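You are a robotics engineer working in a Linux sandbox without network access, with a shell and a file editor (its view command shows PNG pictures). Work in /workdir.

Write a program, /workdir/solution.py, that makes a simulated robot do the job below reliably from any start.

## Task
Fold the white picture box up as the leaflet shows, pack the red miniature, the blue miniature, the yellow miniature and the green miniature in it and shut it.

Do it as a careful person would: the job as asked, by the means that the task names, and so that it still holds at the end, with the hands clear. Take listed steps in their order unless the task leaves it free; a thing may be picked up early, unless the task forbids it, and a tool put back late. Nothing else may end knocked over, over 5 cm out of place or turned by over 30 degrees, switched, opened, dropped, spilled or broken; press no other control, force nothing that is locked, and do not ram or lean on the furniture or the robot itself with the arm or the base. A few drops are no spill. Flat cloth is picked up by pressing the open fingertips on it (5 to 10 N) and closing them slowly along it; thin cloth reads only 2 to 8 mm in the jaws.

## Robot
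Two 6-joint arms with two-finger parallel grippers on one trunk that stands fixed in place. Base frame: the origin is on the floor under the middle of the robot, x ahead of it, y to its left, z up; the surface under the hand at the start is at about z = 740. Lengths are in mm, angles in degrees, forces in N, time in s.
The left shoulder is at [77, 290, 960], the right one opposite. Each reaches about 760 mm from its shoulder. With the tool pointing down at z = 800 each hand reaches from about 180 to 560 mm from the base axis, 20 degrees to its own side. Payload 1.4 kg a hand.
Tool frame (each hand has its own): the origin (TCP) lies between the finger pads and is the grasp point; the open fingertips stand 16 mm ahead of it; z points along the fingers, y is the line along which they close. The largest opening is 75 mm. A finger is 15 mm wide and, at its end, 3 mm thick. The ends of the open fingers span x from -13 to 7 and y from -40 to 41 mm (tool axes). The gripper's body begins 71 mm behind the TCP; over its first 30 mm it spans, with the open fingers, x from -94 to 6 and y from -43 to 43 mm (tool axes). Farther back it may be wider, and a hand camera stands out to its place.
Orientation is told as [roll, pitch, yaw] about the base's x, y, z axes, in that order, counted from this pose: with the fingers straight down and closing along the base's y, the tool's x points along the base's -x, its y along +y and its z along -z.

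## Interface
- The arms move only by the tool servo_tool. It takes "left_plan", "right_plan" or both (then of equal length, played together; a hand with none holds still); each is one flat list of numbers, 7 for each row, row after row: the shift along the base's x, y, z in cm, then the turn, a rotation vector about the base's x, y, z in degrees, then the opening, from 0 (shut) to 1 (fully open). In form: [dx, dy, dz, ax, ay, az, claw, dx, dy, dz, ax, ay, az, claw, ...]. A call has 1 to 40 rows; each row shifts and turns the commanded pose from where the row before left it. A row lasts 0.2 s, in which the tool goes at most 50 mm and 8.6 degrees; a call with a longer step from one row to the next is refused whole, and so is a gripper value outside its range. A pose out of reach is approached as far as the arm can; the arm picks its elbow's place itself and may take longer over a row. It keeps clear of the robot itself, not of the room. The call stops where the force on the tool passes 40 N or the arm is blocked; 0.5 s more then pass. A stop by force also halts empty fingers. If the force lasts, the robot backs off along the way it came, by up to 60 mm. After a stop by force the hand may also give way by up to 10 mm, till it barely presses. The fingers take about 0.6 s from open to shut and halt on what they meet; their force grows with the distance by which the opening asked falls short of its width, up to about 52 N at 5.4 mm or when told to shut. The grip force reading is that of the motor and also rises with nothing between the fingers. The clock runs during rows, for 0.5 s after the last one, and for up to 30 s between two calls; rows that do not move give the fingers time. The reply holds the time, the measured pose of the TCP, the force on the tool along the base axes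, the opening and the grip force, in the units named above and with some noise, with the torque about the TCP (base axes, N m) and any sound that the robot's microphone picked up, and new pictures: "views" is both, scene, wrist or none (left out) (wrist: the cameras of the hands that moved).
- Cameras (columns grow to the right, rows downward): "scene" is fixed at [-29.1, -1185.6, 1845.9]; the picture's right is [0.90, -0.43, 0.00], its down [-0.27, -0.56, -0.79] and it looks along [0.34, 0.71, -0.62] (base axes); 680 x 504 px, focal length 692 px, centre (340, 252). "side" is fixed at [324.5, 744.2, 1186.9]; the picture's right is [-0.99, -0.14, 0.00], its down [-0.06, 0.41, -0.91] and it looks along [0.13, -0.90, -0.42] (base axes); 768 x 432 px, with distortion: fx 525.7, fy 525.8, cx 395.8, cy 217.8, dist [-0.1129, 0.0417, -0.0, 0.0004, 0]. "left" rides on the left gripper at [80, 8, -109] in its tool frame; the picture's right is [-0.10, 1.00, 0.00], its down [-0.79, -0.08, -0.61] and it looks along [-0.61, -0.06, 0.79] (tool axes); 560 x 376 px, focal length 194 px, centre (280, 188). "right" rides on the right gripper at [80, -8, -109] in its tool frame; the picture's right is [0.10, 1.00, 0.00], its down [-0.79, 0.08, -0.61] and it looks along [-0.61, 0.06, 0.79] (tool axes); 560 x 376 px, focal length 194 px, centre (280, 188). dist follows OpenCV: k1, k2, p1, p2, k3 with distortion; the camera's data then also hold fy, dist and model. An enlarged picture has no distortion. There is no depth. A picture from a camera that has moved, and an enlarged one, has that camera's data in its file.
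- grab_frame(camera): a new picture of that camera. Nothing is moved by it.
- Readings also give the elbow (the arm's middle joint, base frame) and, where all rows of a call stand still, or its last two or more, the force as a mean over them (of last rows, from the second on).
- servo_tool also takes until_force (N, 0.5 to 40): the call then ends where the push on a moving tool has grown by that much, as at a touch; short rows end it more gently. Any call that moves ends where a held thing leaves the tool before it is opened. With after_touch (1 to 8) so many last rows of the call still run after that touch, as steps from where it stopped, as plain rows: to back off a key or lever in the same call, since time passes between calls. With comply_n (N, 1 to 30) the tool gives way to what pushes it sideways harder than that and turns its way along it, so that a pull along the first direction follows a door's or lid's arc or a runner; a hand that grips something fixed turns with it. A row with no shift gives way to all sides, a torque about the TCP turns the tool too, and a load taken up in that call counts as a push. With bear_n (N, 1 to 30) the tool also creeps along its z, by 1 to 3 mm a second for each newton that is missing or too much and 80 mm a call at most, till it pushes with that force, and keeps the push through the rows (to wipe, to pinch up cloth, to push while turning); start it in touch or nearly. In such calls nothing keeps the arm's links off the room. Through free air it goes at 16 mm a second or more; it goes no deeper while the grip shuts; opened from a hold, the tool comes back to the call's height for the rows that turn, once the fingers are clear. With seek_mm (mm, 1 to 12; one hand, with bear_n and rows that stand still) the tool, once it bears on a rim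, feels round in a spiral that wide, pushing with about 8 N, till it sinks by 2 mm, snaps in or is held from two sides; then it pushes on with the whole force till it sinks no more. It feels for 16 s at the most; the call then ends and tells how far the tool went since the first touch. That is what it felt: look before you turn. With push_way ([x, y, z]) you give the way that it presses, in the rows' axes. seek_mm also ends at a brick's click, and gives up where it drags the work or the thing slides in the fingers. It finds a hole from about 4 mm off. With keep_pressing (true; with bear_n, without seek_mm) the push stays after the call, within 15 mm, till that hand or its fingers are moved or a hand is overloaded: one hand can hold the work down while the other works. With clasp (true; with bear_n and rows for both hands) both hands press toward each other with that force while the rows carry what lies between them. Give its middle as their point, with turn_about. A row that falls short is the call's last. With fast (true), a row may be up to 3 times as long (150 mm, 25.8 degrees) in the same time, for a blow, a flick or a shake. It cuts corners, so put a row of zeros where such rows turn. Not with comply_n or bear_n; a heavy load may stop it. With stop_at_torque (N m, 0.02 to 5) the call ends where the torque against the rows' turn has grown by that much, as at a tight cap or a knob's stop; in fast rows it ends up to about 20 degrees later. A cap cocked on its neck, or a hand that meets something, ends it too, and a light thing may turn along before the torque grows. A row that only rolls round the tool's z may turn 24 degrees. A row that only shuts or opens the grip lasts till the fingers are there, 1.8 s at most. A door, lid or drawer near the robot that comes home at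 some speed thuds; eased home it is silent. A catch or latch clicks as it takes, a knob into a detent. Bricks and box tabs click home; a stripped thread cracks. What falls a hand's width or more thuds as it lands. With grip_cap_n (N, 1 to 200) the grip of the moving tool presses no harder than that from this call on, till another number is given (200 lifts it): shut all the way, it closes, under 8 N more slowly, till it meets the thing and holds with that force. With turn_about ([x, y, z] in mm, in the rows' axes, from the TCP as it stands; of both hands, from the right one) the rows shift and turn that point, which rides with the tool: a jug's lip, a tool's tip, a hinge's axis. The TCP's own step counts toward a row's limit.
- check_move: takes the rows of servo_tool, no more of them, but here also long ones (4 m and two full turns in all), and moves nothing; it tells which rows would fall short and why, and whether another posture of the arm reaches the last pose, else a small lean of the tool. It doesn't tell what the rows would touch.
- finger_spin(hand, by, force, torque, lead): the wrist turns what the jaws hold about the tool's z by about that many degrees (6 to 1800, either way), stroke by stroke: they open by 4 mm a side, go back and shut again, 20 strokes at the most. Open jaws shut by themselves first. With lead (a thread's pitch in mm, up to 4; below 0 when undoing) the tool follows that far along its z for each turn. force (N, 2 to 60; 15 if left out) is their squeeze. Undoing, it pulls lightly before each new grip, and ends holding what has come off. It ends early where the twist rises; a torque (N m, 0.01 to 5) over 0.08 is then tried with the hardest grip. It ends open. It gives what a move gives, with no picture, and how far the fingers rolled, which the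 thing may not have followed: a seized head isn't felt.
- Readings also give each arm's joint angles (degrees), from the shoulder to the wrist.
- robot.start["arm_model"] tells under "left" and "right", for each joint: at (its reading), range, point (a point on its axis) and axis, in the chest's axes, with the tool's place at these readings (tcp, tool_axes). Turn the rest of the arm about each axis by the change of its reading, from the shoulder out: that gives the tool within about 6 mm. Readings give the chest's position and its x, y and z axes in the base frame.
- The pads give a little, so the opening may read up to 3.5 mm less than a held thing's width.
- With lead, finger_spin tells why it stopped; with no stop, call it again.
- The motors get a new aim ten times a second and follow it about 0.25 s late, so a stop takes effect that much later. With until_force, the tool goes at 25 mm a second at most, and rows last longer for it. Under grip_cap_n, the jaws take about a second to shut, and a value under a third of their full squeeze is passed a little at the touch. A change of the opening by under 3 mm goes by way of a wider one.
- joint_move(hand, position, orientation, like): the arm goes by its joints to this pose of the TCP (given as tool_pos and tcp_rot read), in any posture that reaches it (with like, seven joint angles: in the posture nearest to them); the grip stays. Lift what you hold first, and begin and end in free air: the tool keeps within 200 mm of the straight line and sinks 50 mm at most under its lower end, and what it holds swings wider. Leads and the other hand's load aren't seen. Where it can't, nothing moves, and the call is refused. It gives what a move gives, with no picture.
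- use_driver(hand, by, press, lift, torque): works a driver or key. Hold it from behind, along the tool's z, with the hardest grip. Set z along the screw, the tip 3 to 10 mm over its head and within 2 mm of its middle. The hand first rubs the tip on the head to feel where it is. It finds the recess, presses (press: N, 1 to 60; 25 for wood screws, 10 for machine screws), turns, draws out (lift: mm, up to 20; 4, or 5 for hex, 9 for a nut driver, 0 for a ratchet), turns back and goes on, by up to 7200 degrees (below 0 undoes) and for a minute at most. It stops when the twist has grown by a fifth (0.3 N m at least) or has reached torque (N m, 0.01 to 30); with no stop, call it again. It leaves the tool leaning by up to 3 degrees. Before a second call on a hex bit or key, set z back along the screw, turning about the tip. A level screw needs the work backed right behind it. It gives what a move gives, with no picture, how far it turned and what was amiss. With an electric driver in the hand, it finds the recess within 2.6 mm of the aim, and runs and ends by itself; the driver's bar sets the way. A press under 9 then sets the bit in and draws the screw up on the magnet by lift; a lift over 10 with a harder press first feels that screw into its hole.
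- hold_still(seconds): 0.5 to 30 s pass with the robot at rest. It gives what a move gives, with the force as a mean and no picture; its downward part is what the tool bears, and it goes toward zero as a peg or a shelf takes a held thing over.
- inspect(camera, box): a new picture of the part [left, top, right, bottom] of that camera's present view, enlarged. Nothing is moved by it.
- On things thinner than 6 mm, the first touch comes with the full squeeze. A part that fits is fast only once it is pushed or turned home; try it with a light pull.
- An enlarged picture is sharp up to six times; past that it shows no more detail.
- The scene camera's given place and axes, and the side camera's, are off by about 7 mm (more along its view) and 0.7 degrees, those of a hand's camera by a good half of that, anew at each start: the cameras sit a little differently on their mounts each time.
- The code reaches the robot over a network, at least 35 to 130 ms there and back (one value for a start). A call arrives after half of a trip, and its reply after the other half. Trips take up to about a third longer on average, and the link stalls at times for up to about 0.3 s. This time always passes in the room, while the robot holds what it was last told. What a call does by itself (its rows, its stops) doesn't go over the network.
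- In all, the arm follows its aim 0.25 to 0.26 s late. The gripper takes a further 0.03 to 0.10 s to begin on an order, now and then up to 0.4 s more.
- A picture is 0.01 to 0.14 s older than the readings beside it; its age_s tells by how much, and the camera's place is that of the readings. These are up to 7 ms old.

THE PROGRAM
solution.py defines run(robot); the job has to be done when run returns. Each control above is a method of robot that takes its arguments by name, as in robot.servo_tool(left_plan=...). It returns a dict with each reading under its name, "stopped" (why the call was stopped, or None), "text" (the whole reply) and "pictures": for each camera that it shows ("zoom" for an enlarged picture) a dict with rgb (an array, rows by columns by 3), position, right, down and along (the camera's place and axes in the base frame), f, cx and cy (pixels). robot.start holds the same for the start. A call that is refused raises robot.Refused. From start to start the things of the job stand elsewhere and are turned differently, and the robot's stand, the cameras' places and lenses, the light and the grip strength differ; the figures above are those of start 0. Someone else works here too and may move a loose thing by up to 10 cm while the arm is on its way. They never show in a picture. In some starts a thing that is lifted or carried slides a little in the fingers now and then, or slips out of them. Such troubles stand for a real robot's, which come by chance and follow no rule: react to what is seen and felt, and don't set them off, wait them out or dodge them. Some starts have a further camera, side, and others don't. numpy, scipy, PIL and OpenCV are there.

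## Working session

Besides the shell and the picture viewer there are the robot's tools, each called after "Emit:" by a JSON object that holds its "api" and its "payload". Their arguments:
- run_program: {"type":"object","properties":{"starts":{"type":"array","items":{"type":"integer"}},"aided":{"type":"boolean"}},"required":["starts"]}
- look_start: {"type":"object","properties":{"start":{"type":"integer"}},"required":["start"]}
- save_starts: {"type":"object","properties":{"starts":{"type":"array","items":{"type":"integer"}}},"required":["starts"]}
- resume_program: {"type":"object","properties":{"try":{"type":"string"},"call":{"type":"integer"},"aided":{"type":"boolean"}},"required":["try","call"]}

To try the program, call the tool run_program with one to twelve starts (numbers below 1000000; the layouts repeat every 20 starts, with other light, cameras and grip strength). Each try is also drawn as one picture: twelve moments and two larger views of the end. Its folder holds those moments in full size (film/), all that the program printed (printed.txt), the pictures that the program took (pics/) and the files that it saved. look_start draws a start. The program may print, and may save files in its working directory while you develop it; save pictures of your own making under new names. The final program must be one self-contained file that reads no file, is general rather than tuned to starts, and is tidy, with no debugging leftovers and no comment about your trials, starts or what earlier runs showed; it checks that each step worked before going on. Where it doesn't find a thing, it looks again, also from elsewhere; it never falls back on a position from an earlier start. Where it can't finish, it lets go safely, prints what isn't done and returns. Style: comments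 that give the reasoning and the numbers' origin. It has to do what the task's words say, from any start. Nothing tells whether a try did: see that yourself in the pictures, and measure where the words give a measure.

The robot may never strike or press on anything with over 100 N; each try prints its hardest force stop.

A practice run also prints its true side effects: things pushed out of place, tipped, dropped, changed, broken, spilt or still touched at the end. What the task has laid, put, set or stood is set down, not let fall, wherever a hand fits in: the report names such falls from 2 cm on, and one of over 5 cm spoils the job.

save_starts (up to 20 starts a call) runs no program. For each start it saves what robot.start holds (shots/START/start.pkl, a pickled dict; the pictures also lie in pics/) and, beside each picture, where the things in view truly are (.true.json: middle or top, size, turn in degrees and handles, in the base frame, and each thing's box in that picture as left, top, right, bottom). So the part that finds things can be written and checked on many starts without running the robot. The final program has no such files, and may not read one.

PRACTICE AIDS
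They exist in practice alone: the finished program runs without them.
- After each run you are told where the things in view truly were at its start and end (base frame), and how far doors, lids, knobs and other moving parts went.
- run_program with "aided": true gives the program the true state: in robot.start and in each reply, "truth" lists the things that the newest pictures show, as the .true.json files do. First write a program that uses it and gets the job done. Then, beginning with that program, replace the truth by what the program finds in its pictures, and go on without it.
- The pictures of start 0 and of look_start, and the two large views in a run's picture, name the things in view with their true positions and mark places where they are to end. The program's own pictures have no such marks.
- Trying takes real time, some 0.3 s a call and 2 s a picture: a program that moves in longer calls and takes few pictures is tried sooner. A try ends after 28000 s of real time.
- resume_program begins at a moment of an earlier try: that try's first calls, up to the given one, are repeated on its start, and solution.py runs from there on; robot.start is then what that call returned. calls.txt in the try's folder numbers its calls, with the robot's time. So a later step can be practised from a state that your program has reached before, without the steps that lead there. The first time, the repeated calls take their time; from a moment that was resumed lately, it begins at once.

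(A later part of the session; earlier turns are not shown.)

Emit:
{"api": "run_program", "payload": {"starts": [1], "aided": true}}

```text
start 1: the program ran to its end; ended at 1 s after 7 calls; force stops 0; side effects: none; picture: runs/002_start1/film.png
truly, at the start (base frame, mm): white picture box middle [299.0, 62.0, 741.0], turned -162.0 degrees; red miniature middle [534.0, 132.0, 754.0], turned -86.0 degrees; white picture box inside top [300.0, 61.0, 743.0], turned -162.0 degrees; blue miniature middle [535.0, 50.0, 754.0], turned -91.0 degrees; yellow miniature middle [537.0, -32.0, 754.0], turned -88.0 degrees; green miniature middle [538.0, -114.0, 754.0], turned -92.0 degrees; white picture box back wall middle [335.0, -48.0, 741.0], turned to -0.0 degrees (shut 90.0, open 0.0); white picture box right back ear middle [229.0, -82.0, 741.0], turned to 0.0 degrees (shut 90.0, open 0.0); white picture box lid middle [369.0, -154.0, 741.0], turned to 0.0 degrees (shut 90.0, open 0.0); white picture box right lid wing middle [273.0, -188.0, 741.0], turned to 0.0 degrees (shut 90.0, open 0.0); white picture box left back ear middle [440.0, -13.0, 741.0], turned to 0.0 degrees (shut 90.0, open 0.0); white picture box left lid wing middle [467.0, -125.0, 741.0], turned to 0.0 degrees (shut 90.0, open 0.0); white picture box right side middle [193.0, 28.0, 741.0], turned to 0.0 degrees (shut 90.0, open 0.0); white picture box front wall middle [263.0, 173.0, 741.0], turned to -0.0 degrees (shut 90.0, open 0.0); white picture box wall top middle [256.0, 195.0, 741.0], turned to 0.0 degrees (shut 90.0, open 0.0); white picture box inner wall middle [249.0, 216.0, 741.0], turned to 0.0 degrees (shut 90.0, open 0.0)
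truly, at the end (base frame, mm): white picture box middle [299.0, 62.0, 741.0], turned -162.0 degrees; red miniature middle [534.0, 132.0, 754.0], turned -86.0 degrees; white picture box inside top [300.0, 61.0, 743.0], turned -162.0 degrees; blue miniature middle [535.0, 50.0, 754.0], turned -91.0 degrees; yellow miniature middle [537.0, -32.0, 754.0], turned -88.0 degrees; green miniature middle [538.0, -114.0, 754.0], turned -92.0 degrees; white picture box back wall middle [335.0, -48.0, 741.0], turned to -0.0 degrees (shut 90.0, open 0.0); white picture box right back ear middle [229.0, -82.0, 741.0], turned to 0.0 degrees (shut 90.0, open 0.0); white picture box lid middle [369.0, -154.0, 741.0], turned to 0.0 degrees (shut 90.0, open 0.0); white picture box right lid wing middle [273.0, -188.0, 741.0], turned to 0.0 degrees (shut 90.0, open 0.0); white picture box left back ear middle [440.0, -13.0, 741.0], turned to 0.0 degrees (shut 90.0, open 0.0); white picture box left lid wing middle [467.0, -125.0, 741.0], turned to 0.0 degrees (shut 90.0, open 0.0); white picture box right side middle [193.0, 28.0, 741.0], turned to 0.0 degrees (shut 90.0, open 0.0); white picture box front wall middle [263.0, 173.0, 741.0], turned to -0.0 degrees (shut 90.0, open 0.0); white picture box wall top middle [256.0, 195.0, 741.0], turned to 0.0 degrees (shut 90.0, open 0.0); white picture box inner wall middle [249.0, 216.0, 741.0], turned to 0.0 degrees (shut 90.0, open 0.0)
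truly, parts that move: white picture box back wall turns from 90 (shut) to 0 (open) degrees: -0 at the start, -0 to -0 on the way, -0 at the end; white picture box right back ear turns from 90 (shut) to 0 (open) degrees: 0 at the start, 0 to 0 on the way, 0 at the end; white picture box lid turns from 90 (shut) to 0 (open) degrees: 0 at the start, 0 to 0 on the way, 0 at the end; white picture box right lid wing turns from 90 (shut) to 0 (open) degrees: 0 at the start, 0 to 0 on the way, 0 at the end; white picture box left back ear turns from 90 (shut) to 0 (open) degrees: 0 at the start, 0 to 0 on the way, 0 at the end; white picture box left lid wing turns from 90 (shut) to 0 (open) degrees: 0 at the start, 0 to 0 on the way, 0 at the end; white picture box right side turns from 90 (shut) to 0 (open) degrees: 0 at the start, 0 to 0 on the way, 0 at the end; white picture box front wall turns from 90 (shut) to 0 (open) degrees: -0 at the start, -0 to -0 on the way, -0 at the end
: [535.0, 50.0, 754.0], 'size': [50.0, 70.0, 16.0], 'yaw': -91.0, 'tilt': 0, 'foot_top_z': [746.0, 762.0]}, {'name': 'yellow miniature', 'centre': [537.0, -32.0, 754.0], 'size': [50.0, 70.0, 16.0], 'yaw': -88.0, 'tilt': 0, 'foot_top_z': [746.0, 762.0]}, {'name': 'green miniature', 'centre': [538.0, -114.0, 754.0], 'size': [50.0, 70.0, 16.0], 'yaw': -92.0, 'tilt': 0, 'foot_top_z': [746.0, 762.0]}, {'name': 'white picture box back wall', 'centre': [335.0, -48.0, 741.0], 'moves': 'turns', 'axis': [-0.95, -0.31, 0.0], 'pivot': [329.0, -30.0, 741.0], 'now': -0.0, 'shut_open': [90.0, 0.0]}, {'name': 'white picture box right back ear', 'centre': [229.0, -82.0, 741.0], 'handles': [[238.0, -96.0, 741.0]], 'moves': 'turns', 'axis': [-0.95, -0.31, 0.0], 'pivot': [221.0, -61.0, 741.0], 'now': 0.0, 'shut_open':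 [90.0, 0.0]}, {'name': 'white picture box lid', 'centre': [369.0, -154.0, 741.0], 'moves': 'turns', 'axis': [-0.95, -0.31, 0.0], 'pivot': [341.0, -67.0, 741.0], 'now': 0.0, 'shut_open': [90.0, 0.0]}, {'name': 'white picture box right lid wing', 'centre': [273.0, -188.0, 741.0], 'handles': [[268.0, -198.0, 741.0]], 'moves': 'turns', 'axis': [-0.31, 0.95, 0.0], 'pivot': [286.0, -181.0, 741.0], 'now': 0.0, 'shut_open': [90.0, 0.0]}, {'name': 'white picture box left back ear', 'centre': [440.0, -13.0, 741.0], 'handles': [[437.0, -31.0, 741.0]], 'moves': 'turns', 'axis': [-0.95, -0.31, 0.0], 'pivot': [434.0, 8.0, 741.0], 'now': 0.0, 'shut_open': [90.0, 0.0]}, {'name': 'white picture box left lid wing', 'centre': [467.0, -125.0, 741.0], 'handles': [[477.0, -130.0, 741.0]], 'moves': 'turns', 'axis': [0.31, -0.95, 0.0], 'pivot': [452.0, -127.0, 741.0], 'now': 0.0, 'shut_open': [90.0, 0.0]}, {'name': 'white picture box right side', 'centre': [193.0, 28.0, 741.0], 'moves': 'turns', 'axis': [-0.31, 0.95, 0.0], 'pivot': [212.0, 34.0, 741.0], 'now': 0.0, 'shut_open': [90.0, 0.0]}, {'name': 'white picture box front wall', 'centre': [263.0, 173.0, 741.0], 'moves': 'turns', 'axis': [0.95, 0.31, 0.0], 'pivot': [269.0, 154.0, 741.0], 'now': -0.0, 'shut_open': [90.0, 0.0]}, {'name': 'white picture box wall top', 'centre': [256.0, 195.0, 741.0], 'moves': 'turns', 'axis': [0.95, 0.31, 0.0], 'pivot': [257.0, 191.0, 741.0], 'now': 0.0, 'shut_open': [90.0, 0.0]}, {'name': 'white picture box inner wall', 'centre': [249.0, 216.0, 741.0], 'handles': [[246.0, 227.0, 741.0]], 'moves': 'turns', 'axis': [0.95, 0.31, 0.0], 'pivot': [255.0, 198.0, 741.0], 'now': 0.0, 'shut_open': [90.0, 0.0]}]
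```

```bash
cd /workdir; ls -R runs; head -c 1500 runs/002_start1/printed.txt; cat runs/002_start1/calls.txt
```

```text
runs:
002_start1

runs/002_start1:
calls.txt
film
film.png
leaf0.png
leaf1.png
leaf2.png
leaf3.png
leaf4.png
leaf5.png
leaf6.png
pics
printed.txt
solution.py

runs/002_start1/film:
00_0s.png
01_0s.png
02_0s.png
03_0s.png
04_0s.png
05_0s.png
06_1s.png
07_1s.png
08_1s.png
09_1s.png
10_1s.png
11_1s.png

runs/002_start1/pics:
000_left.json
000_left.png
000_right.json
000_right.png
000_scene.json
000_scene.png
000_side.json
000_side.png
001_zoom.json
001_zoom.png
002_zoom.json
002_zoom.png
003_zoom.json
003_zoom.png
004_zoom.json
004_zoom.png
005_zoom.json
005_zoom.png
006_zoom.json
006_zoom.png
007_zoom.json
007_zoom.png
['Refused', 'start']
{'position': array([ 148.3,  617.1, 1387.7]), 'right': array([-0.8878, -0.4602,  0.    ]), 'down': array([-0.3068,  0.5918, -0.7454]), 'along': array([ 0.3431, -0.6618, -0.6666]), 'f': 2180.9, 'cx': 1071.0, 'cy': 699.3, 'age_s': 0.079, 'rgb': (504, 680, 3)}
{'position': array([ 148.3,  617.1, 1387.7]), 'right': array([-0.8878, -0.4602,  0.    ]), 'down': array([-0.3068,  0.5918, -0.7454]), 'along': array([ 0.3431, -0.6618, -0.6666]), 'f': 2180.9, 'cx': 812.5, 'cy': 762.3, 'age_s': 0.099, 'rgb': (504, 680, 3)}
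{'position': array([ 148.3,  617.1, 1387.7]), 'right': array([-0.8878, -0.4602,  0.    ]), 'down': array([-0.3068,  0.5918, -0.7454]), 'along': array([ 0.3431, -0.6618, -0.6666]), 'f': 2180.9, 'cx': 560.5, 'cy': 793.8, 'age_s': 0.109, 'rgb': (504, 680, 3)}
{'position': array([ 148.3,  617.1, 1387.7]), 'right': array([-0.8878, -0.4602,  0.    ]), 'down': array([-0.3068,  0.5918, -0.7454]), 'along': array([ 0.3431, -0.6618, -0.6666]), 'f': 2180.9, 'cx': 1033.0, 'cy': 321.3, 'age_s': 0.072, 'rgb': (504, 680, 3)}
{'position': array([ 148.3,  617.1, 1387.7]), 'right': array([-0.8878, -0.4602,  0.    ]), 'down': array([-0.3068,  0.5918, -0.7454]), 'along': array([ 0.3431, -0.6618, -0.6666]), 'f': 2180.9, 'cx': 655.0, 'cy': 510.3, 'age_s': 0.102, 'rgb': (504, 680, 3)}
{'position': array([ 148.3,  617.1, 1387.7]), 'right': array([-0.8878, -0.4602,  0.    ]), 'down': array([-0.3068,  0.5918, -0.7454]), 'along': array([ 0.3431, -0.6618, -0.6666]), 'f': 1395.8,1 0.1 s inspect
2 0.3 s inspect
3 0.5 s inspect
4 0.7 s inspect
5 0.9 s inspect
6 1.2 s inspect
7 1.4 s inspect
```

```bash
cd /workdir; python3 -c "
from PIL import Image
im=Image.new('RGB',(680*3,504*2))
for i in range(5): im.paste(Image.open(f'runs/002_start1/leaf{i}.png'),((i%3)*680,(i//3)*504))
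im.paste(Image.open(f'runs/002_start1/leaf6.png'),(1360,504))
im.save('/tmp/a.png')"
```

```text
(no output)
```

View /tmp/a.png

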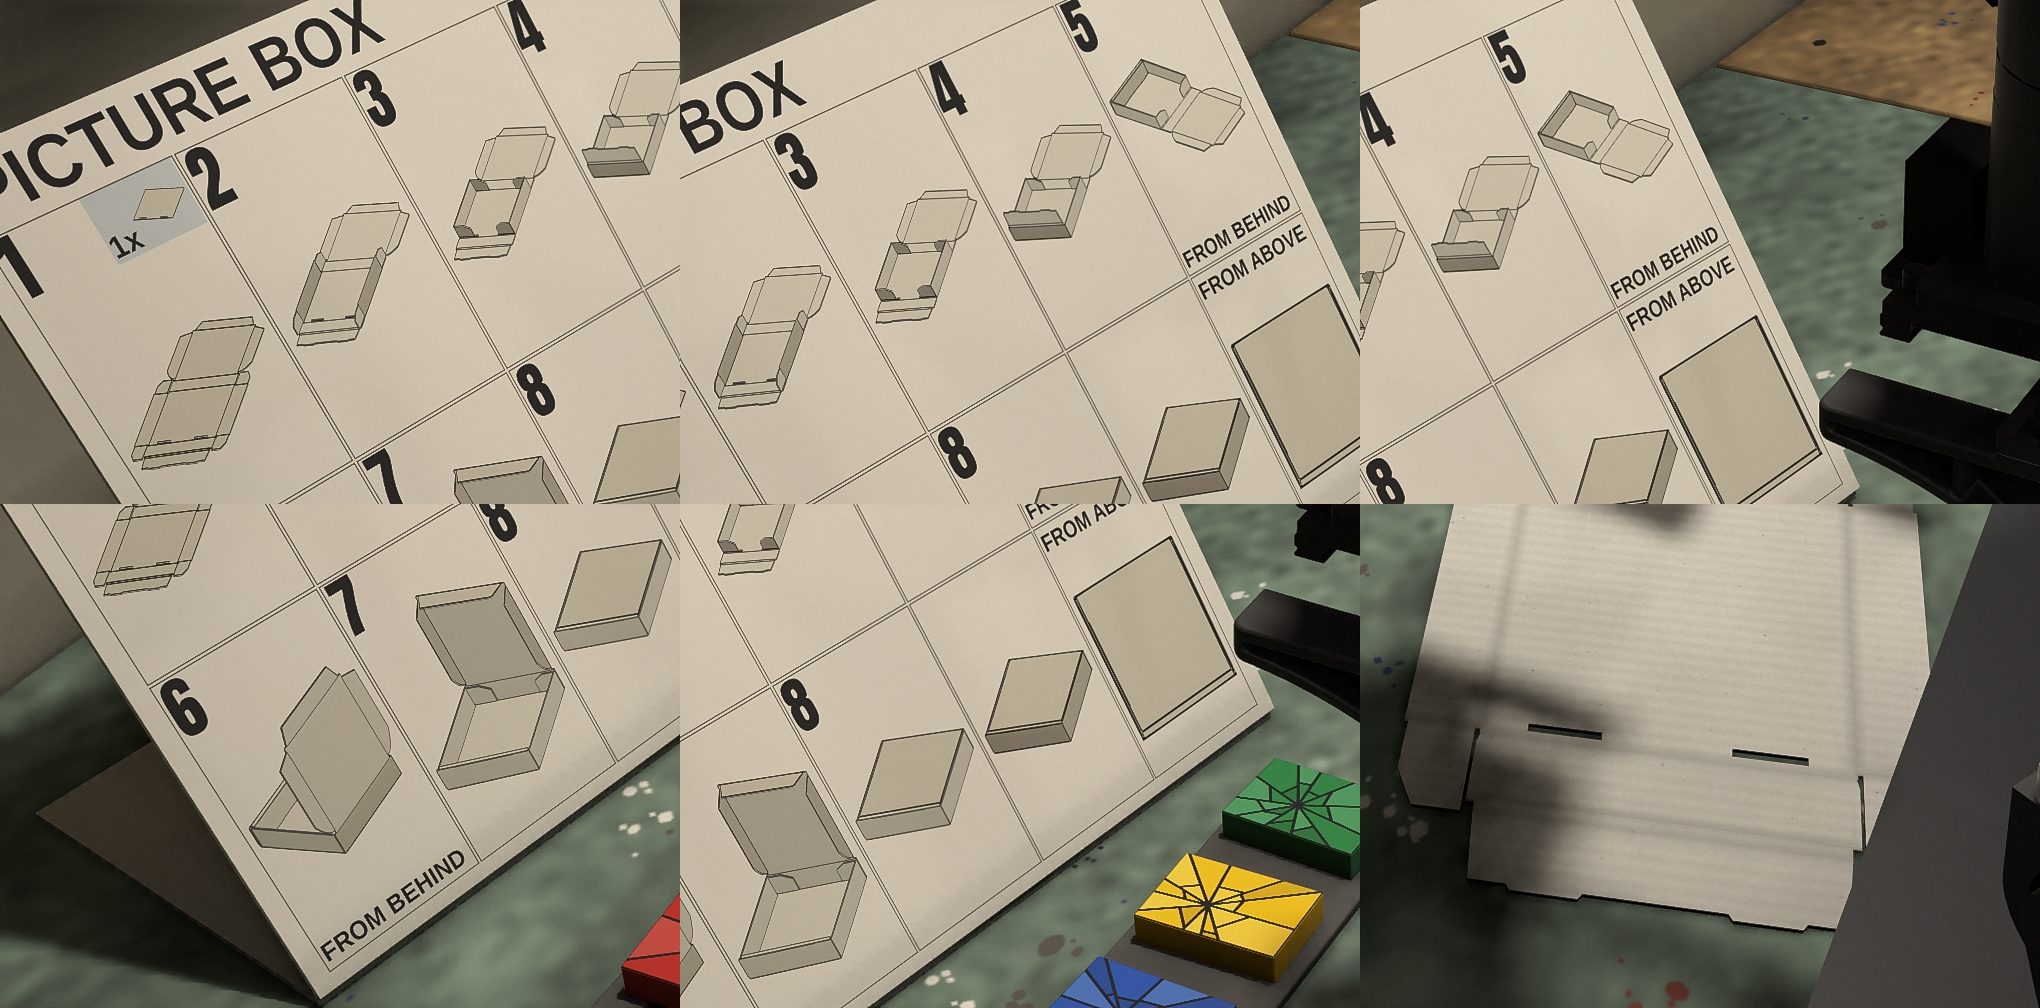

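```bash
cd /workdir; cat > geo.py <<'EOF'
import json,pickle,collections
import numpy as np
acc=collections.defaultdict(list)
def truth(s):
    th={}
    for c in ['scene','left','right','side']:
        for t in json.load(open(f'/workdir/shots/{s}/pics/000_{c}.true.json'))['things']: th[t['name']]=t
    return th
if __name__=='__main__':
  for s in range(20):
    th=truth(s)
    b=th['white picture box']; a=np.radians(b['yaw']+180)
    R=np.array([[np.cos(a),-np.sin(a),0],[np.sin(a),np.cos(a),0],[0,0,1]])
    o=np.array(b['centre']);o[2]=740
    for n,t in th.items():
        if 'box' not in n: continue
        for k in ['centre','pivot','top']:
            if k in t: acc[n,k].append(R.T@(np.array(t[k])-o))
        if 'handles' in t: acc[n,'h'].append(R.T@(np.array(t['handles'][0])-o))
        if 'axis' in t: acc[n,'ax'].append(R.T@(np.array(t['axis'])))
  for k in sorted(acc): print(k,np.round(np.mean(acc[k],0),1),len(acc[k]))
  print([t for t in truth(13).values() if 'dry' in t['name']])
EOF
python3 geo.py
```

```text
('white picture box', 'centre') [0. 0. 1.] 20
('white picture box back wall', 'ax') [-1. -0.  0.] 20
('white picture box back wall', 'centre') [   0.3 -116.1    1. ] 20
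('white picture box back wall', 'pivot') [  0.2 -96.5   1. ] 20
('white picture box front wall', 'ax') [1. 0. 0.] 19
('white picture box front wall', 'centre') [ -0.3 116.4   1. ] 19
('white picture box front wall', 'pivot') [-0.3 96.7  1. ] 19
('white picture box inner wall', 'ax') [1. 0. 0.] 17
('white picture box inner wall', 'centre') [ -0.6 161.9   1. ] 17
('white picture box inner wall', 'h') [ -0.7 173.    1. ] 17
('white picture box inner wall', 'pivot') [ -0.6 142.6   1. ] 17
('white picture box inside', 'top') [-0.  -1.4  3. ] 20
('white picture box left back ear', 'ax') [-1. -0.  0.] 9
('white picture box left back ear', 'centre') [ 111.1 -114.9    1. ] 9
('white picture box left back ear', 'h') [ 103.  -131.2    1. ] 9
('white picture box left back ear', 'pivot') [111.8 -92.6   1. ] 9
('white picture box left front ear', 'ax') [1. 0. 0.] 14
('white picture box left front ear', 'centre') [110.4 118.    1. ] 14
('white picture box left front ear', 'h') [102.3 136.3   1. ] 14
('white picture box left front ear', 'pivot') [111.4  93.8   1. ] 14
('white picture box left lid wing', 'ax') [ 0. -1.  0.] 9
('white picture box left lid wing', 'centre') [ 102.2 -229.5    1. ] 9
('white picture box left lid wing', 'h') [ 110.4 -237.9    1. ] 9
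('white picture box left lid wing', 'pivot') [  87.5 -227.     1. ] 9
('white picture box left side', 'ax') [ 0. -1.  0.] 10
('white picture box left side', 'centre') [1.11e+02 1.00e-01 1.00e+00] 10
('white picture box left side', 'pivot') [91.3  0.4  1. ] 10
('white picture box lid', 'ax') [-1. -0.  0.] 15
('white picture box lid', 'centre') [   0.6 -227.2    1. ] 15
('white picture box lid', 'pivot') [   0.4 -135.5    1. ] 15
('white picture box lid flap', 'ax') [-1. -0.  0.] 6
('white picture box lid flap', 'centre') [   0.4 -333.7    1. ] 6
('white picture box lid flap', 'h') [ 2.000e-01 -3.415e+02  1.000e+00] 6
('white picture box lid flap', 'pivot') [ 3.000e-01 -3.184e+02  1.000e+00] 6
('white picture box right back ear', 'ax') [-1. -0.  0.] 15
('white picture box right back ear', 'centre') [-110.7 -115.6    1. ] 15
('white picture box right back ear', 'h') [-106.5 -131.8    1. ] 15
('white picture box right back ear', 'pivot') [-111.6  -93.3    1. ] 15
('white picture box right front ear', 'ax') [1. 0. 0.] 17
('white picture box right front ear', 'centre') [-111.3  117.1    1. ] 17
('white picture box right front ear', 'h') [-107.1  135.5    1. ] 17
('white picture box right front ear', 'pivot') [-112.    92.9    1. ] 17
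('white picture box right lid wing', 'ax') [-0.  1.  0.] 12
('white picture box right lid wing', 'centre') [-101.4 -230.2    1. ] 12
('white picture box right lid wing', 'h') [-109.5 -238.2    1. ] 12
('white picture box right lid wing', 'pivot') [ -86.4 -227.4    1. ] 12
('white picture box right side', 'ax') [-0.  1.  0.] 17
('white picture box right side', 'centre') [-111.2   -0.2    1. ] 17
('white picture box right side', 'pivot') [-91.5  -0.    1. ] 17
('white picture box wall top', 'ax') [1. 0. 0.] 19
('white picture box wall top', 'centre') [ -0.4 139.4   1. ] 19
('white picture box wall top', 'pivot') [ -0.3 135.7   1. ] 19
[{'name': 'drying board', 'centre': [536.0, -55.0, 743.0], 'size': [330.0, 85.0, 6.0], 'yaw': -93.0, 'tilt': 0, 'foot_top_z': [740.0, 746.0], 'box': [463, 236, 621, 336]}]
```

```bash
cd /workdir; cat > solution.py <<'EOF'
import numpy as np, pickle
from PIL import Image
def run(robot):
    r=robot.servo_tool(left_plan=[0,3,0,0,0,0,1]*9,right_plan=[0,-3,0,0,0,0,1]*9,views='both')
    print(r['text'])
    out=[]
    for box in [[150,60,420,260],[190,170,460,370]]:
        r=robot.inspect(camera='scene',box=box)
        out.append(r['pictures']['zoom'])
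    pickle.dump(out,open('z.pkl','wb'))
    r=robot.check_move(left_plan=[0,0,-20,0,0,0,1, 0,0,0,0,-60,0,1, 30,0,0,0,0,0,1])
    print(r)
EOF
```

```text
(no output)
```

Emit:
{"api": "run_program", "payload": {"starts": [6]}}

```text
start 6: the program ran to its end; ended at 3 s after 4 calls; force stops 0; side effects: none; picture: runs/003_start6/film.png
truly, at the start (base frame, mm): white picture box middle [389.0, -27.0, 741.0], turned 176.0 degrees; red miniature middle [576.0, 225.0, 754.0], turned -88.0 degrees; white picture box inside top [389.0, -28.0, 743.0], turned 176.0 degrees; blue miniature middle [575.0, 143.0, 754.0], turned -93.0 degrees; yellow miniature middle [573.0, 61.0, 754.0], turned -90.0 degrees; green miniature middle [572.0, -21.0, 754.0], turned -94.0 degrees; white picture box inner wall middle [399.0, 135.0, 741.0], turned to 0.0 degrees (shut 90.0, open 0.0); white picture box wall top middle [398.0, 112.0, 741.0], turned to 0.0 degrees (shut 90.0, open 0.0); white picture box right front ear middle [286.0, 98.0, 741.0], turned to 0.0 degrees (shut 90.0, open 0.0); white picture box front wall middle [396.0, 89.0, 741.0], turned to -0.0 degrees (shut 90.0, open 0.0); white picture box right back ear middle [271.0, -135.0, 741.0], turned to 0.0 degrees (shut 90.0, open 0.0); white picture box right side middle [278.0, -20.0, 741.0], turned to 0.0 degrees (shut 90.0, open 0.0); white picture box back wall middle [382.0, -143.0, 741.0], turned to -0.0 degrees (shut 90.0, open 0.0); white picture box left front ear middle [507.0, 83.0, 741.0], turned to 0.0 degrees (shut 90.0, open 0.0); white picture box right lid wing middle [273.0, -250.0, 741.0], turned to 0.0 degrees (shut 90.0, open 0.0); white picture box lid middle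 [375.0, -253.0, 741.0], turned to 0.0 degrees (shut 90.0, open 0.0)
truly, at the end (base frame, mm): white picture box middle [389.0, -27.0, 741.0], turned 176.0 degrees; red miniature middle [576.0, 225.0, 754.0], turned -88.0 degrees; white picture box inside top [389.0, -28.0, 743.0], turned 176.0 degrees; blue miniature middle [575.0, 143.0, 754.0], turned -93.0 degrees; yellow miniature middle [573.0, 61.0, 754.0], turned -90.0 degrees; green miniature middle [572.0, -21.0, 754.0], turned -94.0 degrees; white picture box right lid wing middle [273.0, -250.0, 741.0], turned to 0.0 degrees (shut 90.0, open 0.0); white picture box lid flap middle [368.0, -360.0, 741.0], turned to 0.0 degrees (shut 90.0, open 0.0); white picture box lid middle [375.0, -253.0, 741.0], turned to 0.0 degrees (shut 90.0, open 0.0); white picture box right back ear middle [271.0, -135.0, 741.0], turned to 0.0 degrees (shut 90.0, open 0.0); white picture box left lid wing middle [476.0, -263.0, 741.0], turned to 0.0 degrees (shut 90.0, open 0.0); white picture box back wall middle [382.0, -143.0, 741.0], turned to -0.0 degrees (shut 90.0, open 0.0); white picture box inner wall middle [399.0, 135.0, 741.0], turned to 0.0 degrees (shut 90.0, open 0.0); white picture box left back ear middle [492.0, -149.0, 741.0], turned to 0.0 degrees (shut 90.0, open 0.0); white picture box wall top middle [398.0, 112.0, 741.0], turned to 0.0 degrees (shut 90.0, open 0.0); white picture box right side middle [278.0, -20.0, 741.0], turned to 0.0 degrees (shut 90.0, open 0.0)
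truly, parts that move: white picture box inner wall turns from 90 (shut) to 0 (open) degrees: 0 at the start, 0 to 0 on the way, 0 at the end; white picture box wall top turns from 90 (shut) to 0 (open) degrees: 0 at the start, 0 to 0 on the way, 0 at the end; white picture box right front ear turns from 90 (shut) to 0 (open) degrees: 0 at the start, 0 to 0 on the way, 0 at the end; white picture box front wall turns from 90 (shut) to 0 (open) degrees: -0 at the start, -0 to -0 on the way, -0 at the end; white picture box right back ear turns from 90 (shut) to 0 (open) degrees: 0 at the start, 0 to 0 on the way, 0 at the end; white picture box right side turns from 90 (shut) to 0 (open) degrees: 0 at the start, 0 to 0 on the way, 0 at the end; white picture box back wall turns from 90 (shut) to 0 (open) degrees: -0 at the start, -0 to -0 on the way, -0 at the end; white picture box left front ear turns from 90 (shut) to 0 (open) degrees: 0 at the start, 0 to 0 on the way, 0 at the end
time: 2.4
left_tool_pos: [342.5, 468.6, 954.3]
left_tcp_rot: [0.7, -1.0, -0.1]
left_force: [-4.6, -3.8, -2.5]
left_wrist_torque: [0.02, -0.05, 0.08]
left_opening: 75.0
left_grasp_force: 0.0
left_joint angles: [-27.2, 20.0, 0.0, 86.6, 72.1, 90.1, -27.4]
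left_elbow: [158.0, 351.0, 1208.0]
right_tool_pos: [258.5, -352.2, 994.0]
right_tcp_rot: [-0.6, -0.1, 0.1]
right_force: [-4.9, 2.7, -2.8]
right_wrist_torque: [-0.04, 0.03, -0.05]
right_opening: 75.0
right_grasp_force: 0.1
right_joint angles: [-11.8, -5.4, 0.0, 106.5, 78.7, 90.6, -11.9]
right_elbow: [55.0, -298.9, 1223.1]
left joints allow a turn about the tool's z of: [90.0, -150.0]
right joints allow a turn about the tool's z of: [140.0, -110.0]
chest position: [0.0, -0.0, 959.9]
chest axes: [[1.0, 0.0, 0.0], [0.0, 1.0, 0.0], [0.0, 0.0, 1.0]]
{'stopped': None, 'text': 'every row is in reach', 'every row is in reach': '', 'pictures': {}}
```

```bash
cd /workdir; cat > /tmp/r.py <<'EOF'
import pickle,numpy as np,cv2
out=pickle.load(open('runs/003_start6/z.pkl','rb'))
a=np.radians(-4); o=np.array([389,-27,742.5])
S=3
ys=np.arange(200,-370,-1/S); xs=np.arange(150,-150,-1/S)
Y,X=np.meshgrid(ys,xs)
P=o+np.stack([X*np.cos(a)-Y*np.sin(a),X*np.sin(a)+Y*np.cos(a),0*X],-1)
im=np.zeros(P.shape,np.uint8)
for p in out:
    d=P-p['position']; z=d@p['along']
    u=(d@p['right'])/z*p['f']+p['cx']; v=(d@p['down'])/z*p['f']+p['cy']
    m=(u>0)&(u<679)&(v>0)&(v<503)
    w=cv2.remap(p['rgb'],u.astype('f4'),v.astype('f4'),cv2.INTER_CUBIC)
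    im[m]=w[m]
cv2.imwrite('/tmp/a.png',im[...,::-1])
EOF
python3 /tmp/r.py
```

```text
(no output)
```

View /tmp/a.png

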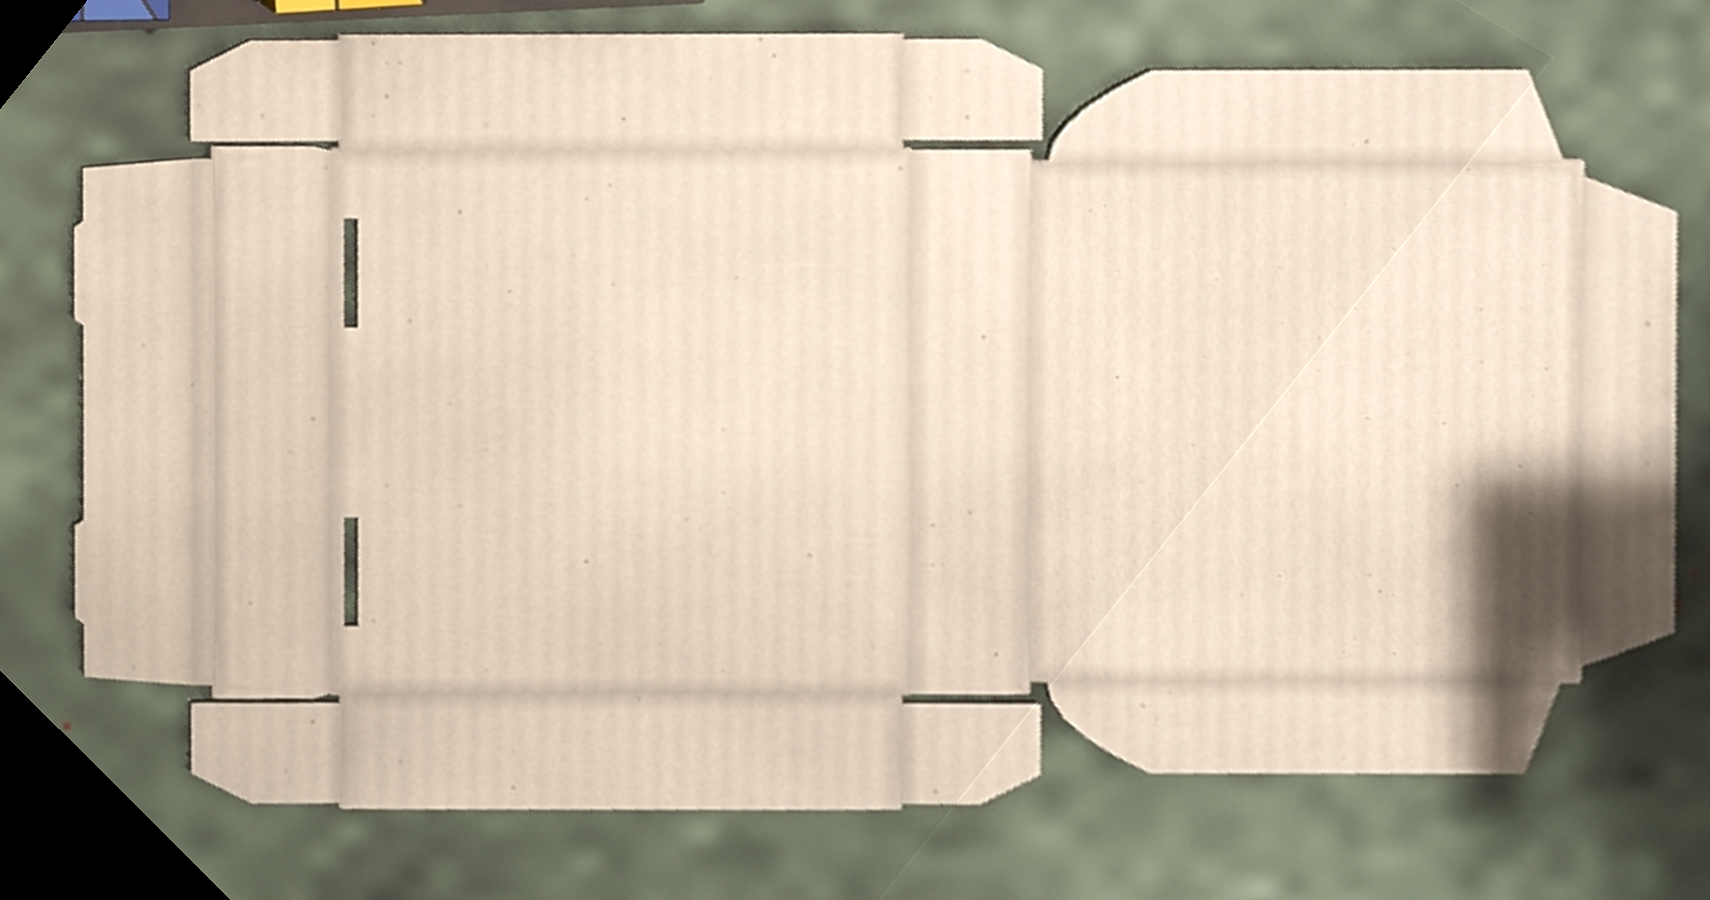

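```bash
mkdir -p /workdir/src; cd /workdir
cat > src/lib0.py <<'EOF'
import numpy as np, pickle, cv2
from scipy.spatial.transform import Rotation as Rot
R0=np.diag([-1.,1,-1])
def rpy(a): return Rot.from_euler('xyz',a,degrees=True).as_matrix()
def rv(v): return Rot.from_rotvec(v,degrees=True).as_matrix()
def torv(R): return Rot.from_matrix(R).as_rotvec(degrees=True)
def f1(v): return np.round(np.asarray(v,float),1).tolist()
class Bot:
    def __init__(s,robot):
        s.robot=robot; s.r=robot.start
        s.cmd={h:s.pose(h) for h in('left','right')}
        s.claw={h:min(1,s.r[h+'_opening']/75) for h in('left','right')}
    def pose(s,h): return np.array(s.r[h+'_tool_pos']),rpy(s.r[h+'_tcp_rot'])@R0
    def rows(s,h,p,R,claw,n):
        p0,R0_=s.cmd[h]
        return (list((p-p0)/10/n)+list(torv(R@R0_.T)/n)+[claw])*n
    def go(s,h,p=None,R=None,claw=None,step=30,**k):
        p0,Rc=s.cmd[h]
        p=p0 if p is None else np.array(p,float); R=Rc if R is None else R
        claw=s.claw[h] if claw is None else claw
        n=int(max(1,np.ceil(np.linalg.norm(p-p0)/step),np.ceil(np.linalg.norm(torv(R@Rc.T))/8)))
        s.r=s.robot.servo_tool(**{h+'_plan':[float(x) for x in s.rows(h,p,R,claw,n)]},**k)
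        s.cmd[h]=(p,R); s.claw[h]=claw
        s.show(h)
        return s.r
    def show(s,h):
        p,R=s.pose(h)
        print(h,s.r['time'],'pos',f1(p),'err',f1(p-s.cmd[h][0]),f1(torv(R@s.cmd[h][1].T)),'F',s.r[h+'_force'],'op',s.r[h+'_opening'],s.r['stopped'])
def proj(p,P):
    d=np.asarray(P)-p['position']; z=d@p['along']
    return np.stack([(d@p['right'])/z*p['f']+p['cx'],(d@p['down'])/z*p['f']+p['cy']],-1)
def save(n,p): cv2.imwrite(n,p['rgb'][...,::-1])
EOF
cat > src/e.py <<'EOF'
def run(robot):
    b=Bot(robot)
    cam=robot.start['pictures']['side']
    b.go('right',[300,-350,1000])
    P=np.array([350,400,930.])
    d=P-cam['position']; d/=np.linalg.norm(d)
    out=[]
    for k,(yaw,cl) in enumerate([(0,1),(90,1),(90,0),(45,.3),(-90,.3)]):
        R=rv([-30,0,0])@rv([0,0,yaw])@R0
        b.go('left',P,R,cl)
        b.go('left');b.go('left')
        u=proj(cam,P+[0,0,40])
        r=robot.inspect(camera='side',box=[int(u[0]-140),int(u[1]-90),int(u[0]+140),int(u[1]+70)])
        save(f'g{k}.png',r['pictures']['zoom'])
        out.append((r['pictures']['zoom'],b.pose('left')))
        if k in(1,2):
            r=robot.inspect(camera='left',box=[180,120,400,290]); save(f'h{k}.png',r['pictures']['zoom'])
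    pickle.dump(out,open('z.pkl','wb'))
EOF
cat src/lib0.py src/e.py > solution.py
```

```text
(no output)
```

Emit:
{"api": "run_program", "payload": {"starts": [0], "aided": true}}

```text
start 0: the program ran to its end; ended at 23 s after 23 calls; force stops 0; side effects: none; picture: runs/004_start0/film.png
truly, at the start (base frame, mm): white picture box middle [405.0, 65.0, 741.0], turned -173.0 degrees; red miniature middle [628.0, -98.0, 754.0], turned 94.0 degrees; white picture box inside top [406.0, 64.0, 743.0], turned -173.0 degrees; blue miniature middle [626.0, -16.0, 754.0], turned 89.0 degrees; yellow miniature middle [624.0, 66.0, 754.0], turned 92.0 degrees; green miniature middle [622.0, 148.0, 754.0], turned 88.0 degrees; white picture box right front ear middle [281.0, 168.0, 741.0], turned to 0.0 degrees (shut 90.0, open 0.0); white picture box right side middle [295.0, 52.0, 741.0], turned to 0.0 degrees (shut 90.0, open 0.0); white picture box front wall middle [391.0, 181.0, 741.0], turned to -0.0 degrees (shut 90.0, open 0.0); white picture box wall top middle [388.0, 204.0, 741.0], turned to 0.0 degrees (shut 90.0, open 0.0); white picture box inner wall middle [386.0, 226.0, 741.0], turned to 0.0 degrees (shut 90.0, open 0.0); white picture box right back ear middle [310.0, -63.0, 741.0], turned to 0.0 degrees (shut 90.0, open 0.0); white picture box right lid wing middle [332.0, -175.0, 741.0], turned to 0.0 degrees (shut 90.0, open 0.0); white picture box back wall middle [420.0, -50.0, 741.0], turned to -0.0 degrees (shut 90.0, open 0.0); white picture box left front ear middle [501.0, 196.0, 741.0], turned to 0.0 degrees (shut 90.0, open 0.0); white picture box left side middle [516.0, 79.0, 741.0], turned to 0.0 degrees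 (shut 90.0, open 0.0)
truly, at the end (base frame, mm): white picture box middle [405.0, 65.0, 741.0], turned -173.0 degrees; red miniature middle [628.0, -98.0, 754.0], turned 94.0 degrees; white picture box inside top [406.0, 64.0, 743.0], turned -173.0 degrees; blue miniature middle [626.0, -16.0, 754.0], turned 89.0 degrees; yellow miniature middle [624.0, 66.0, 754.0], turned 92.0 degrees; green miniature middle [622.0, 148.0, 754.0], turned 88.0 degrees; white picture box inner wall middle [386.0, 226.0, 741.0], turned to 0.0 degrees (shut 90.0, open 0.0); white picture box wall top middle [388.0, 204.0, 741.0], turned to 0.0 degrees (shut 90.0, open 0.0); white picture box front wall middle [391.0, 181.0, 741.0], turned to -0.0 degrees (shut 90.0, open 0.0); white picture box right front ear middle [281.0, 168.0, 741.0], turned to 0.0 degrees (shut 90.0, open 0.0); white picture box lid flap middle [446.0, -266.0, 741.0], turned to 0.0 degrees (shut 90.0, open 0.0); white picture box right lid wing middle [332.0, -175.0, 741.0], turned to 0.0 degrees (shut 90.0, open 0.0); white picture box left front ear middle [501.0, 196.0, 741.0], turned to 0.0 degrees (shut 90.0, open 0.0); white picture box lid middle [433.0, -160.0, 741.0], turned to 0.0 degrees (shut 90.0, open 0.0); white picture box right back ear middle [310.0, -63.0, 741.0], turned to 0.0 degrees (shut 90.0, open 0.0); white picture box right side middle [295.0, 52.0, 741.0], turned to 0.0 degrees (shut 90.0, open 0.0)
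truly, parts that move: white picture box right front ear turns from 90 (shut) to 0 (open) degrees: 0 at the start, 0 to 0 on the way, 0 at the end; white picture box right side turns from 90 (shut) to 0 (open) degrees: 0 at the start, 0 to 0 on the way, 0 at the end; white picture box front wall turns from 90 (shut) to 0 (open) degrees: -0 at the start, -0 to -0 on the way, -0 at the end; white picture box wall top turns from 90 (shut) to 0 (open) degrees: 0 at the start, 0 to 0 on the way, 0 at the end; white picture box inner wall turns from 90 (shut) to 0 (open) degrees: 0 at the start, 0 to 0 on the way, 0 at the end; white picture box right back ear turns from 90 (shut) to 0 (open) degrees: 0 at the start, 0 to 0 on the way, 0 at the end; white picture box right lid wing turns from 90 (shut) to 0 (open) degrees: 0 at the start, 0 to 0 on the way, 0 at the end; white picture box back wall turns from 90 (shut) to 0 (open) degrees: -0 at the start, -0 to -0 on the way, -0 at the end
right 2.4 pos [297.1, -350.3, 999.8] err [-2.9, -0.3, -0.2] [-0.5, 0.4, 0.0] F [-4.4, 1.9, -3.6] op 75.0 None
left 4.9 pos [347.6, 398.1, 930.3] err [-2.4, -1.9, 0.3] [0.7, 0.1, -0.0] F [-6.7, -4.0, -1.9] op 75.0 None
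left 5.7 pos [347.7, 398.4, 930.5] err [-2.3, -1.6, 0.5] [0.7, 0.1, -0.0] F [-4.3, -2.9, -0.5] op 75.0 None
left 6.5 pos [347.7, 398.4, 930.5] err [-2.3, -1.6, 0.5] [0.7, 0.0, 0.0] F [-4.2, -4.2, -1.7] op 75.0 None
left 9.5 pos [351.6, 398.6, 928.7] err [1.6, -1.4, -1.3] [-0.6, 0.0, -0.2] F [2.1, 1.1, 0.3] op 75.0 None
left 10.3 pos [351.6, 398.6, 928.8] err [1.6, -1.4, -1.2] [-0.6, 0.0, -0.2] F [2.8, 1.8, 1.0] op 75.0 None
left 11.0 pos [351.6, 398.6, 928.8] err [1.6, -1.4, -1.2] [-0.6, 0.0, -0.2] F [2.9, 3.4, 0.2] op 75.0 None
left 12.3 pos [351.2, 399.1, 928.4] err [1.2, -0.9, -1.6] [-0.5, 0.3, -0.2] F [1.9, 0.0, -0.4] op 0.0 None
left 13.1 pos [351.2, 399.1, 928.4] err [1.2, -0.9, -1.6] [-0.5, 0.3, -0.1] F [2.6, 1.0, -1.3] op 0.0 None
left 13.9 pos [351.2, 399.1, 928.4] err [1.2, -0.9, -1.6] [-0.5, 0.3, -0.1] F [2.2, 1.9, -0.4] op 0.0 None
left 15.8 pos [347.4, 400.8, 930.4] err [-2.6, 0.8, 0.4] [0.4, 0.0, 0.7] F [-4.2, -2.6, -0.5] op 22.0 None
left 16.6 pos [347.4, 400.8, 930.4] err [-2.6, 0.8, 0.4] [0.4, 0.0, 0.7] F [-3.4, -3.5, -0.9] op 22.0 None
left 17.3 pos [347.5, 400.8, 930.4] err [-2.5, 0.8, 0.4] [0.4, 0.0, 0.7] F [-3.3, -2.0, -1.5] op 22.0 None
left 21.4 pos [351.0, 398.1, 927.9] err [1.0, -1.9, -2.1] [-0.1, 1.6, 1.9] F [2.5, 2.2, 1.0] op 22.0 None
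left 22.1 pos [350.9, 398.2, 927.9] err [0.9, -1.8, -2.1] [-0.1, 1.7, 1.9] F [3.4, 2.2, 0.8] op 22.0 None
left 22.9 pos [350.8, 398.2, 927.9] err [0.8, -1.8, -2.1] [-0.1, 1.7, 1.9] F [3.8, 2.6, 0.8] op 22.0 None
```

```bash
cd /workdir; cat > mont.py <<'EOF'
import sys
from PIL import Image
cols=int(sys.argv[1]); w=int(sys.argv[2]); fs=sys.argv[3:]
ims=[Image.open(f).convert('RGB') for f in fs]
ims=[i.resize((w,int(i.height*w/i.width)),Image.LANCZOS) for i in ims]
h=max(i.height for i in ims)
m=Image.new('RGB',(w*cols,h*((len(ims)+cols-1)//cols)))
for k,i in enumerate(ims): m.paste(i,((k%cols)*w,(k//cols)*h))
m.save('/tmp/a.png')
EOF
python3 -c "
import cv2,numpy as np,glob
for f in glob.glob('runs/004_start0/[gh]?.png'):
    a=cv2.imread(f); cv2.imwrite('/tmp/'+f.split('/')[-1],(255*(a/255)**.5).astype('u1'))
"; python3 mont.py 3 660 /tmp/g[0-4].png /tmp/h2.png
```

```text
(no output)
```

View /tmp/a.png

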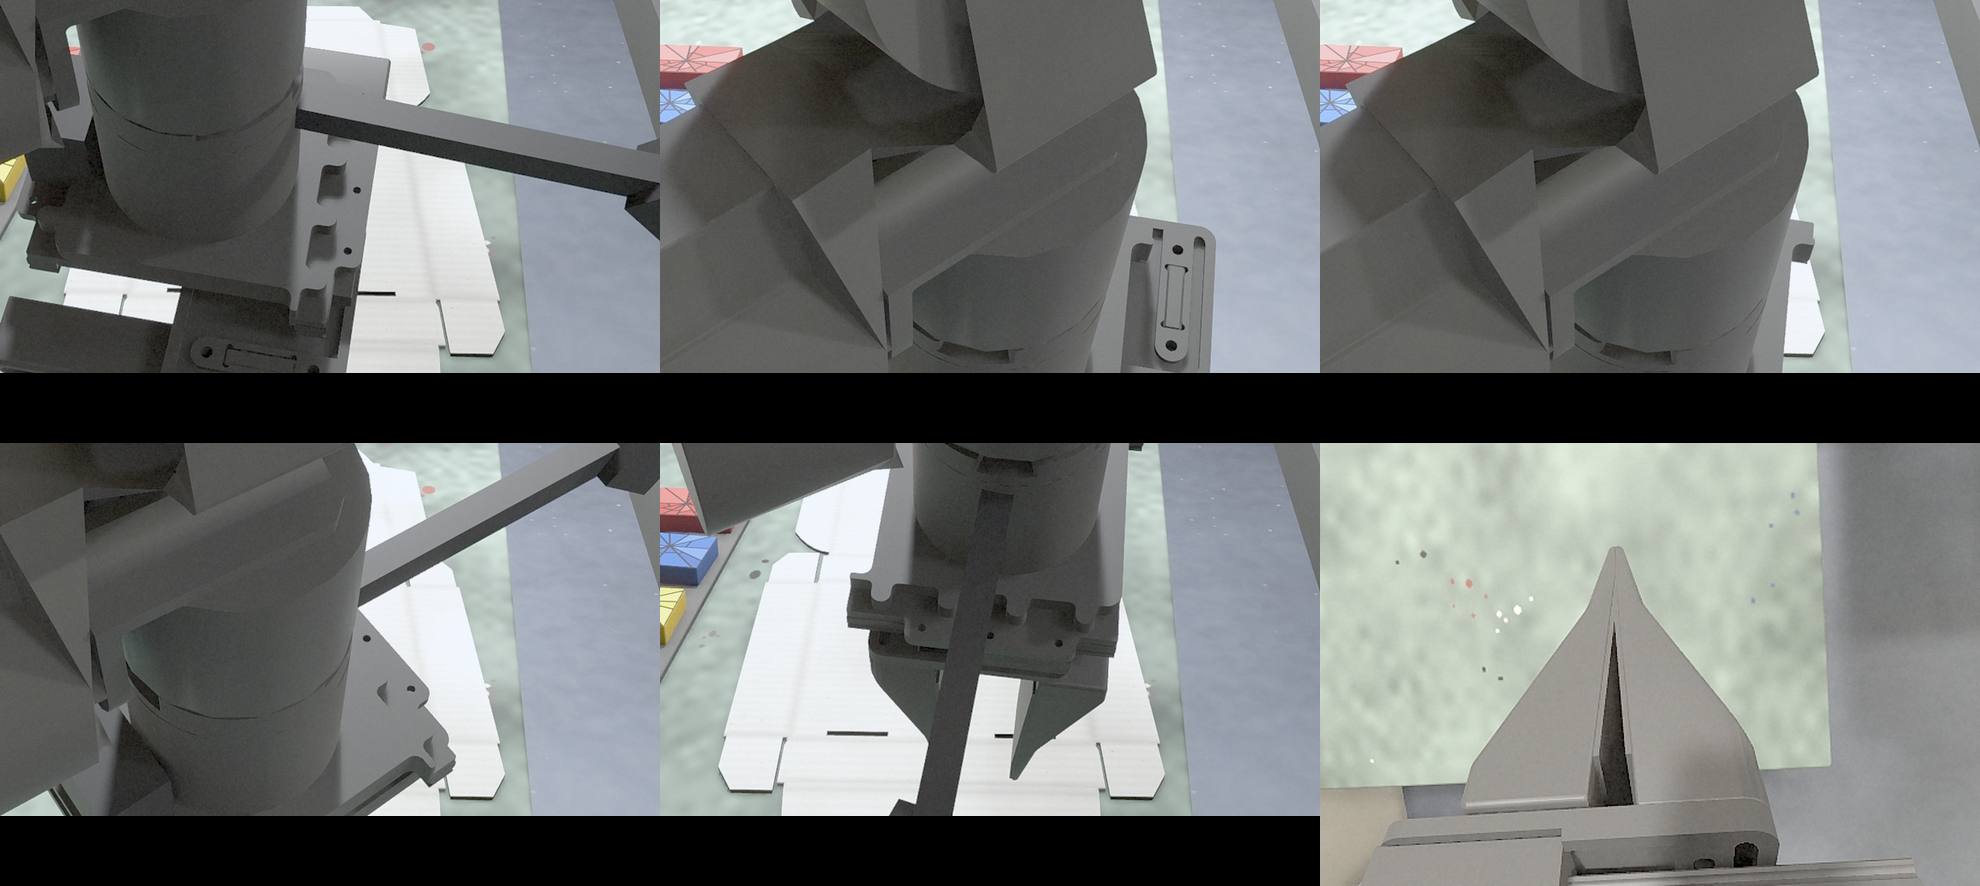

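```bash
cd /workdir; cat > src/e.py <<'EOF'
def run(robot):
    b=Bot(robot)
    cam=robot.start['pictures']['side']
    b.go('right',[300,-350,1000])
    P=np.array([380,250,960.])
    out=[]
    for k,(yaw,cl) in enumerate([(0,1),(90,1),(90,0),(-90,.3)]):
        R=rv([24,0,0])@rv([0,0,yaw+6])@R0
        b.go('left',P,R,cl)
        u=proj(cam,P+[0,0,60])
        r=robot.inspect(camera='side',box=[int(u[0]-150),int(u[1]-90),int(u[0]+150),int(u[1]+90)])
        save(f'g{k}.png',r['pictures']['zoom'])
        out.append((r['pictures']['zoom'],b.pose('left')))
        if k in(0,1,2):
            u=proj(cam,P)
            r=robot.inspect(camera='side',box=[int(u[0]-64),int(u[1]-42),int(u[0]+64),int(u[1]+30)])
            save(f'h{k}.png',r['pictures']['zoom'])
            out.append((r['pictures']['zoom'],b.pose('left')))
    pickle.dump(out,open('z.pkl','wb'))
EOF
cat src/lib0.py src/e.py > solution.py
```

```text
(no output)
```

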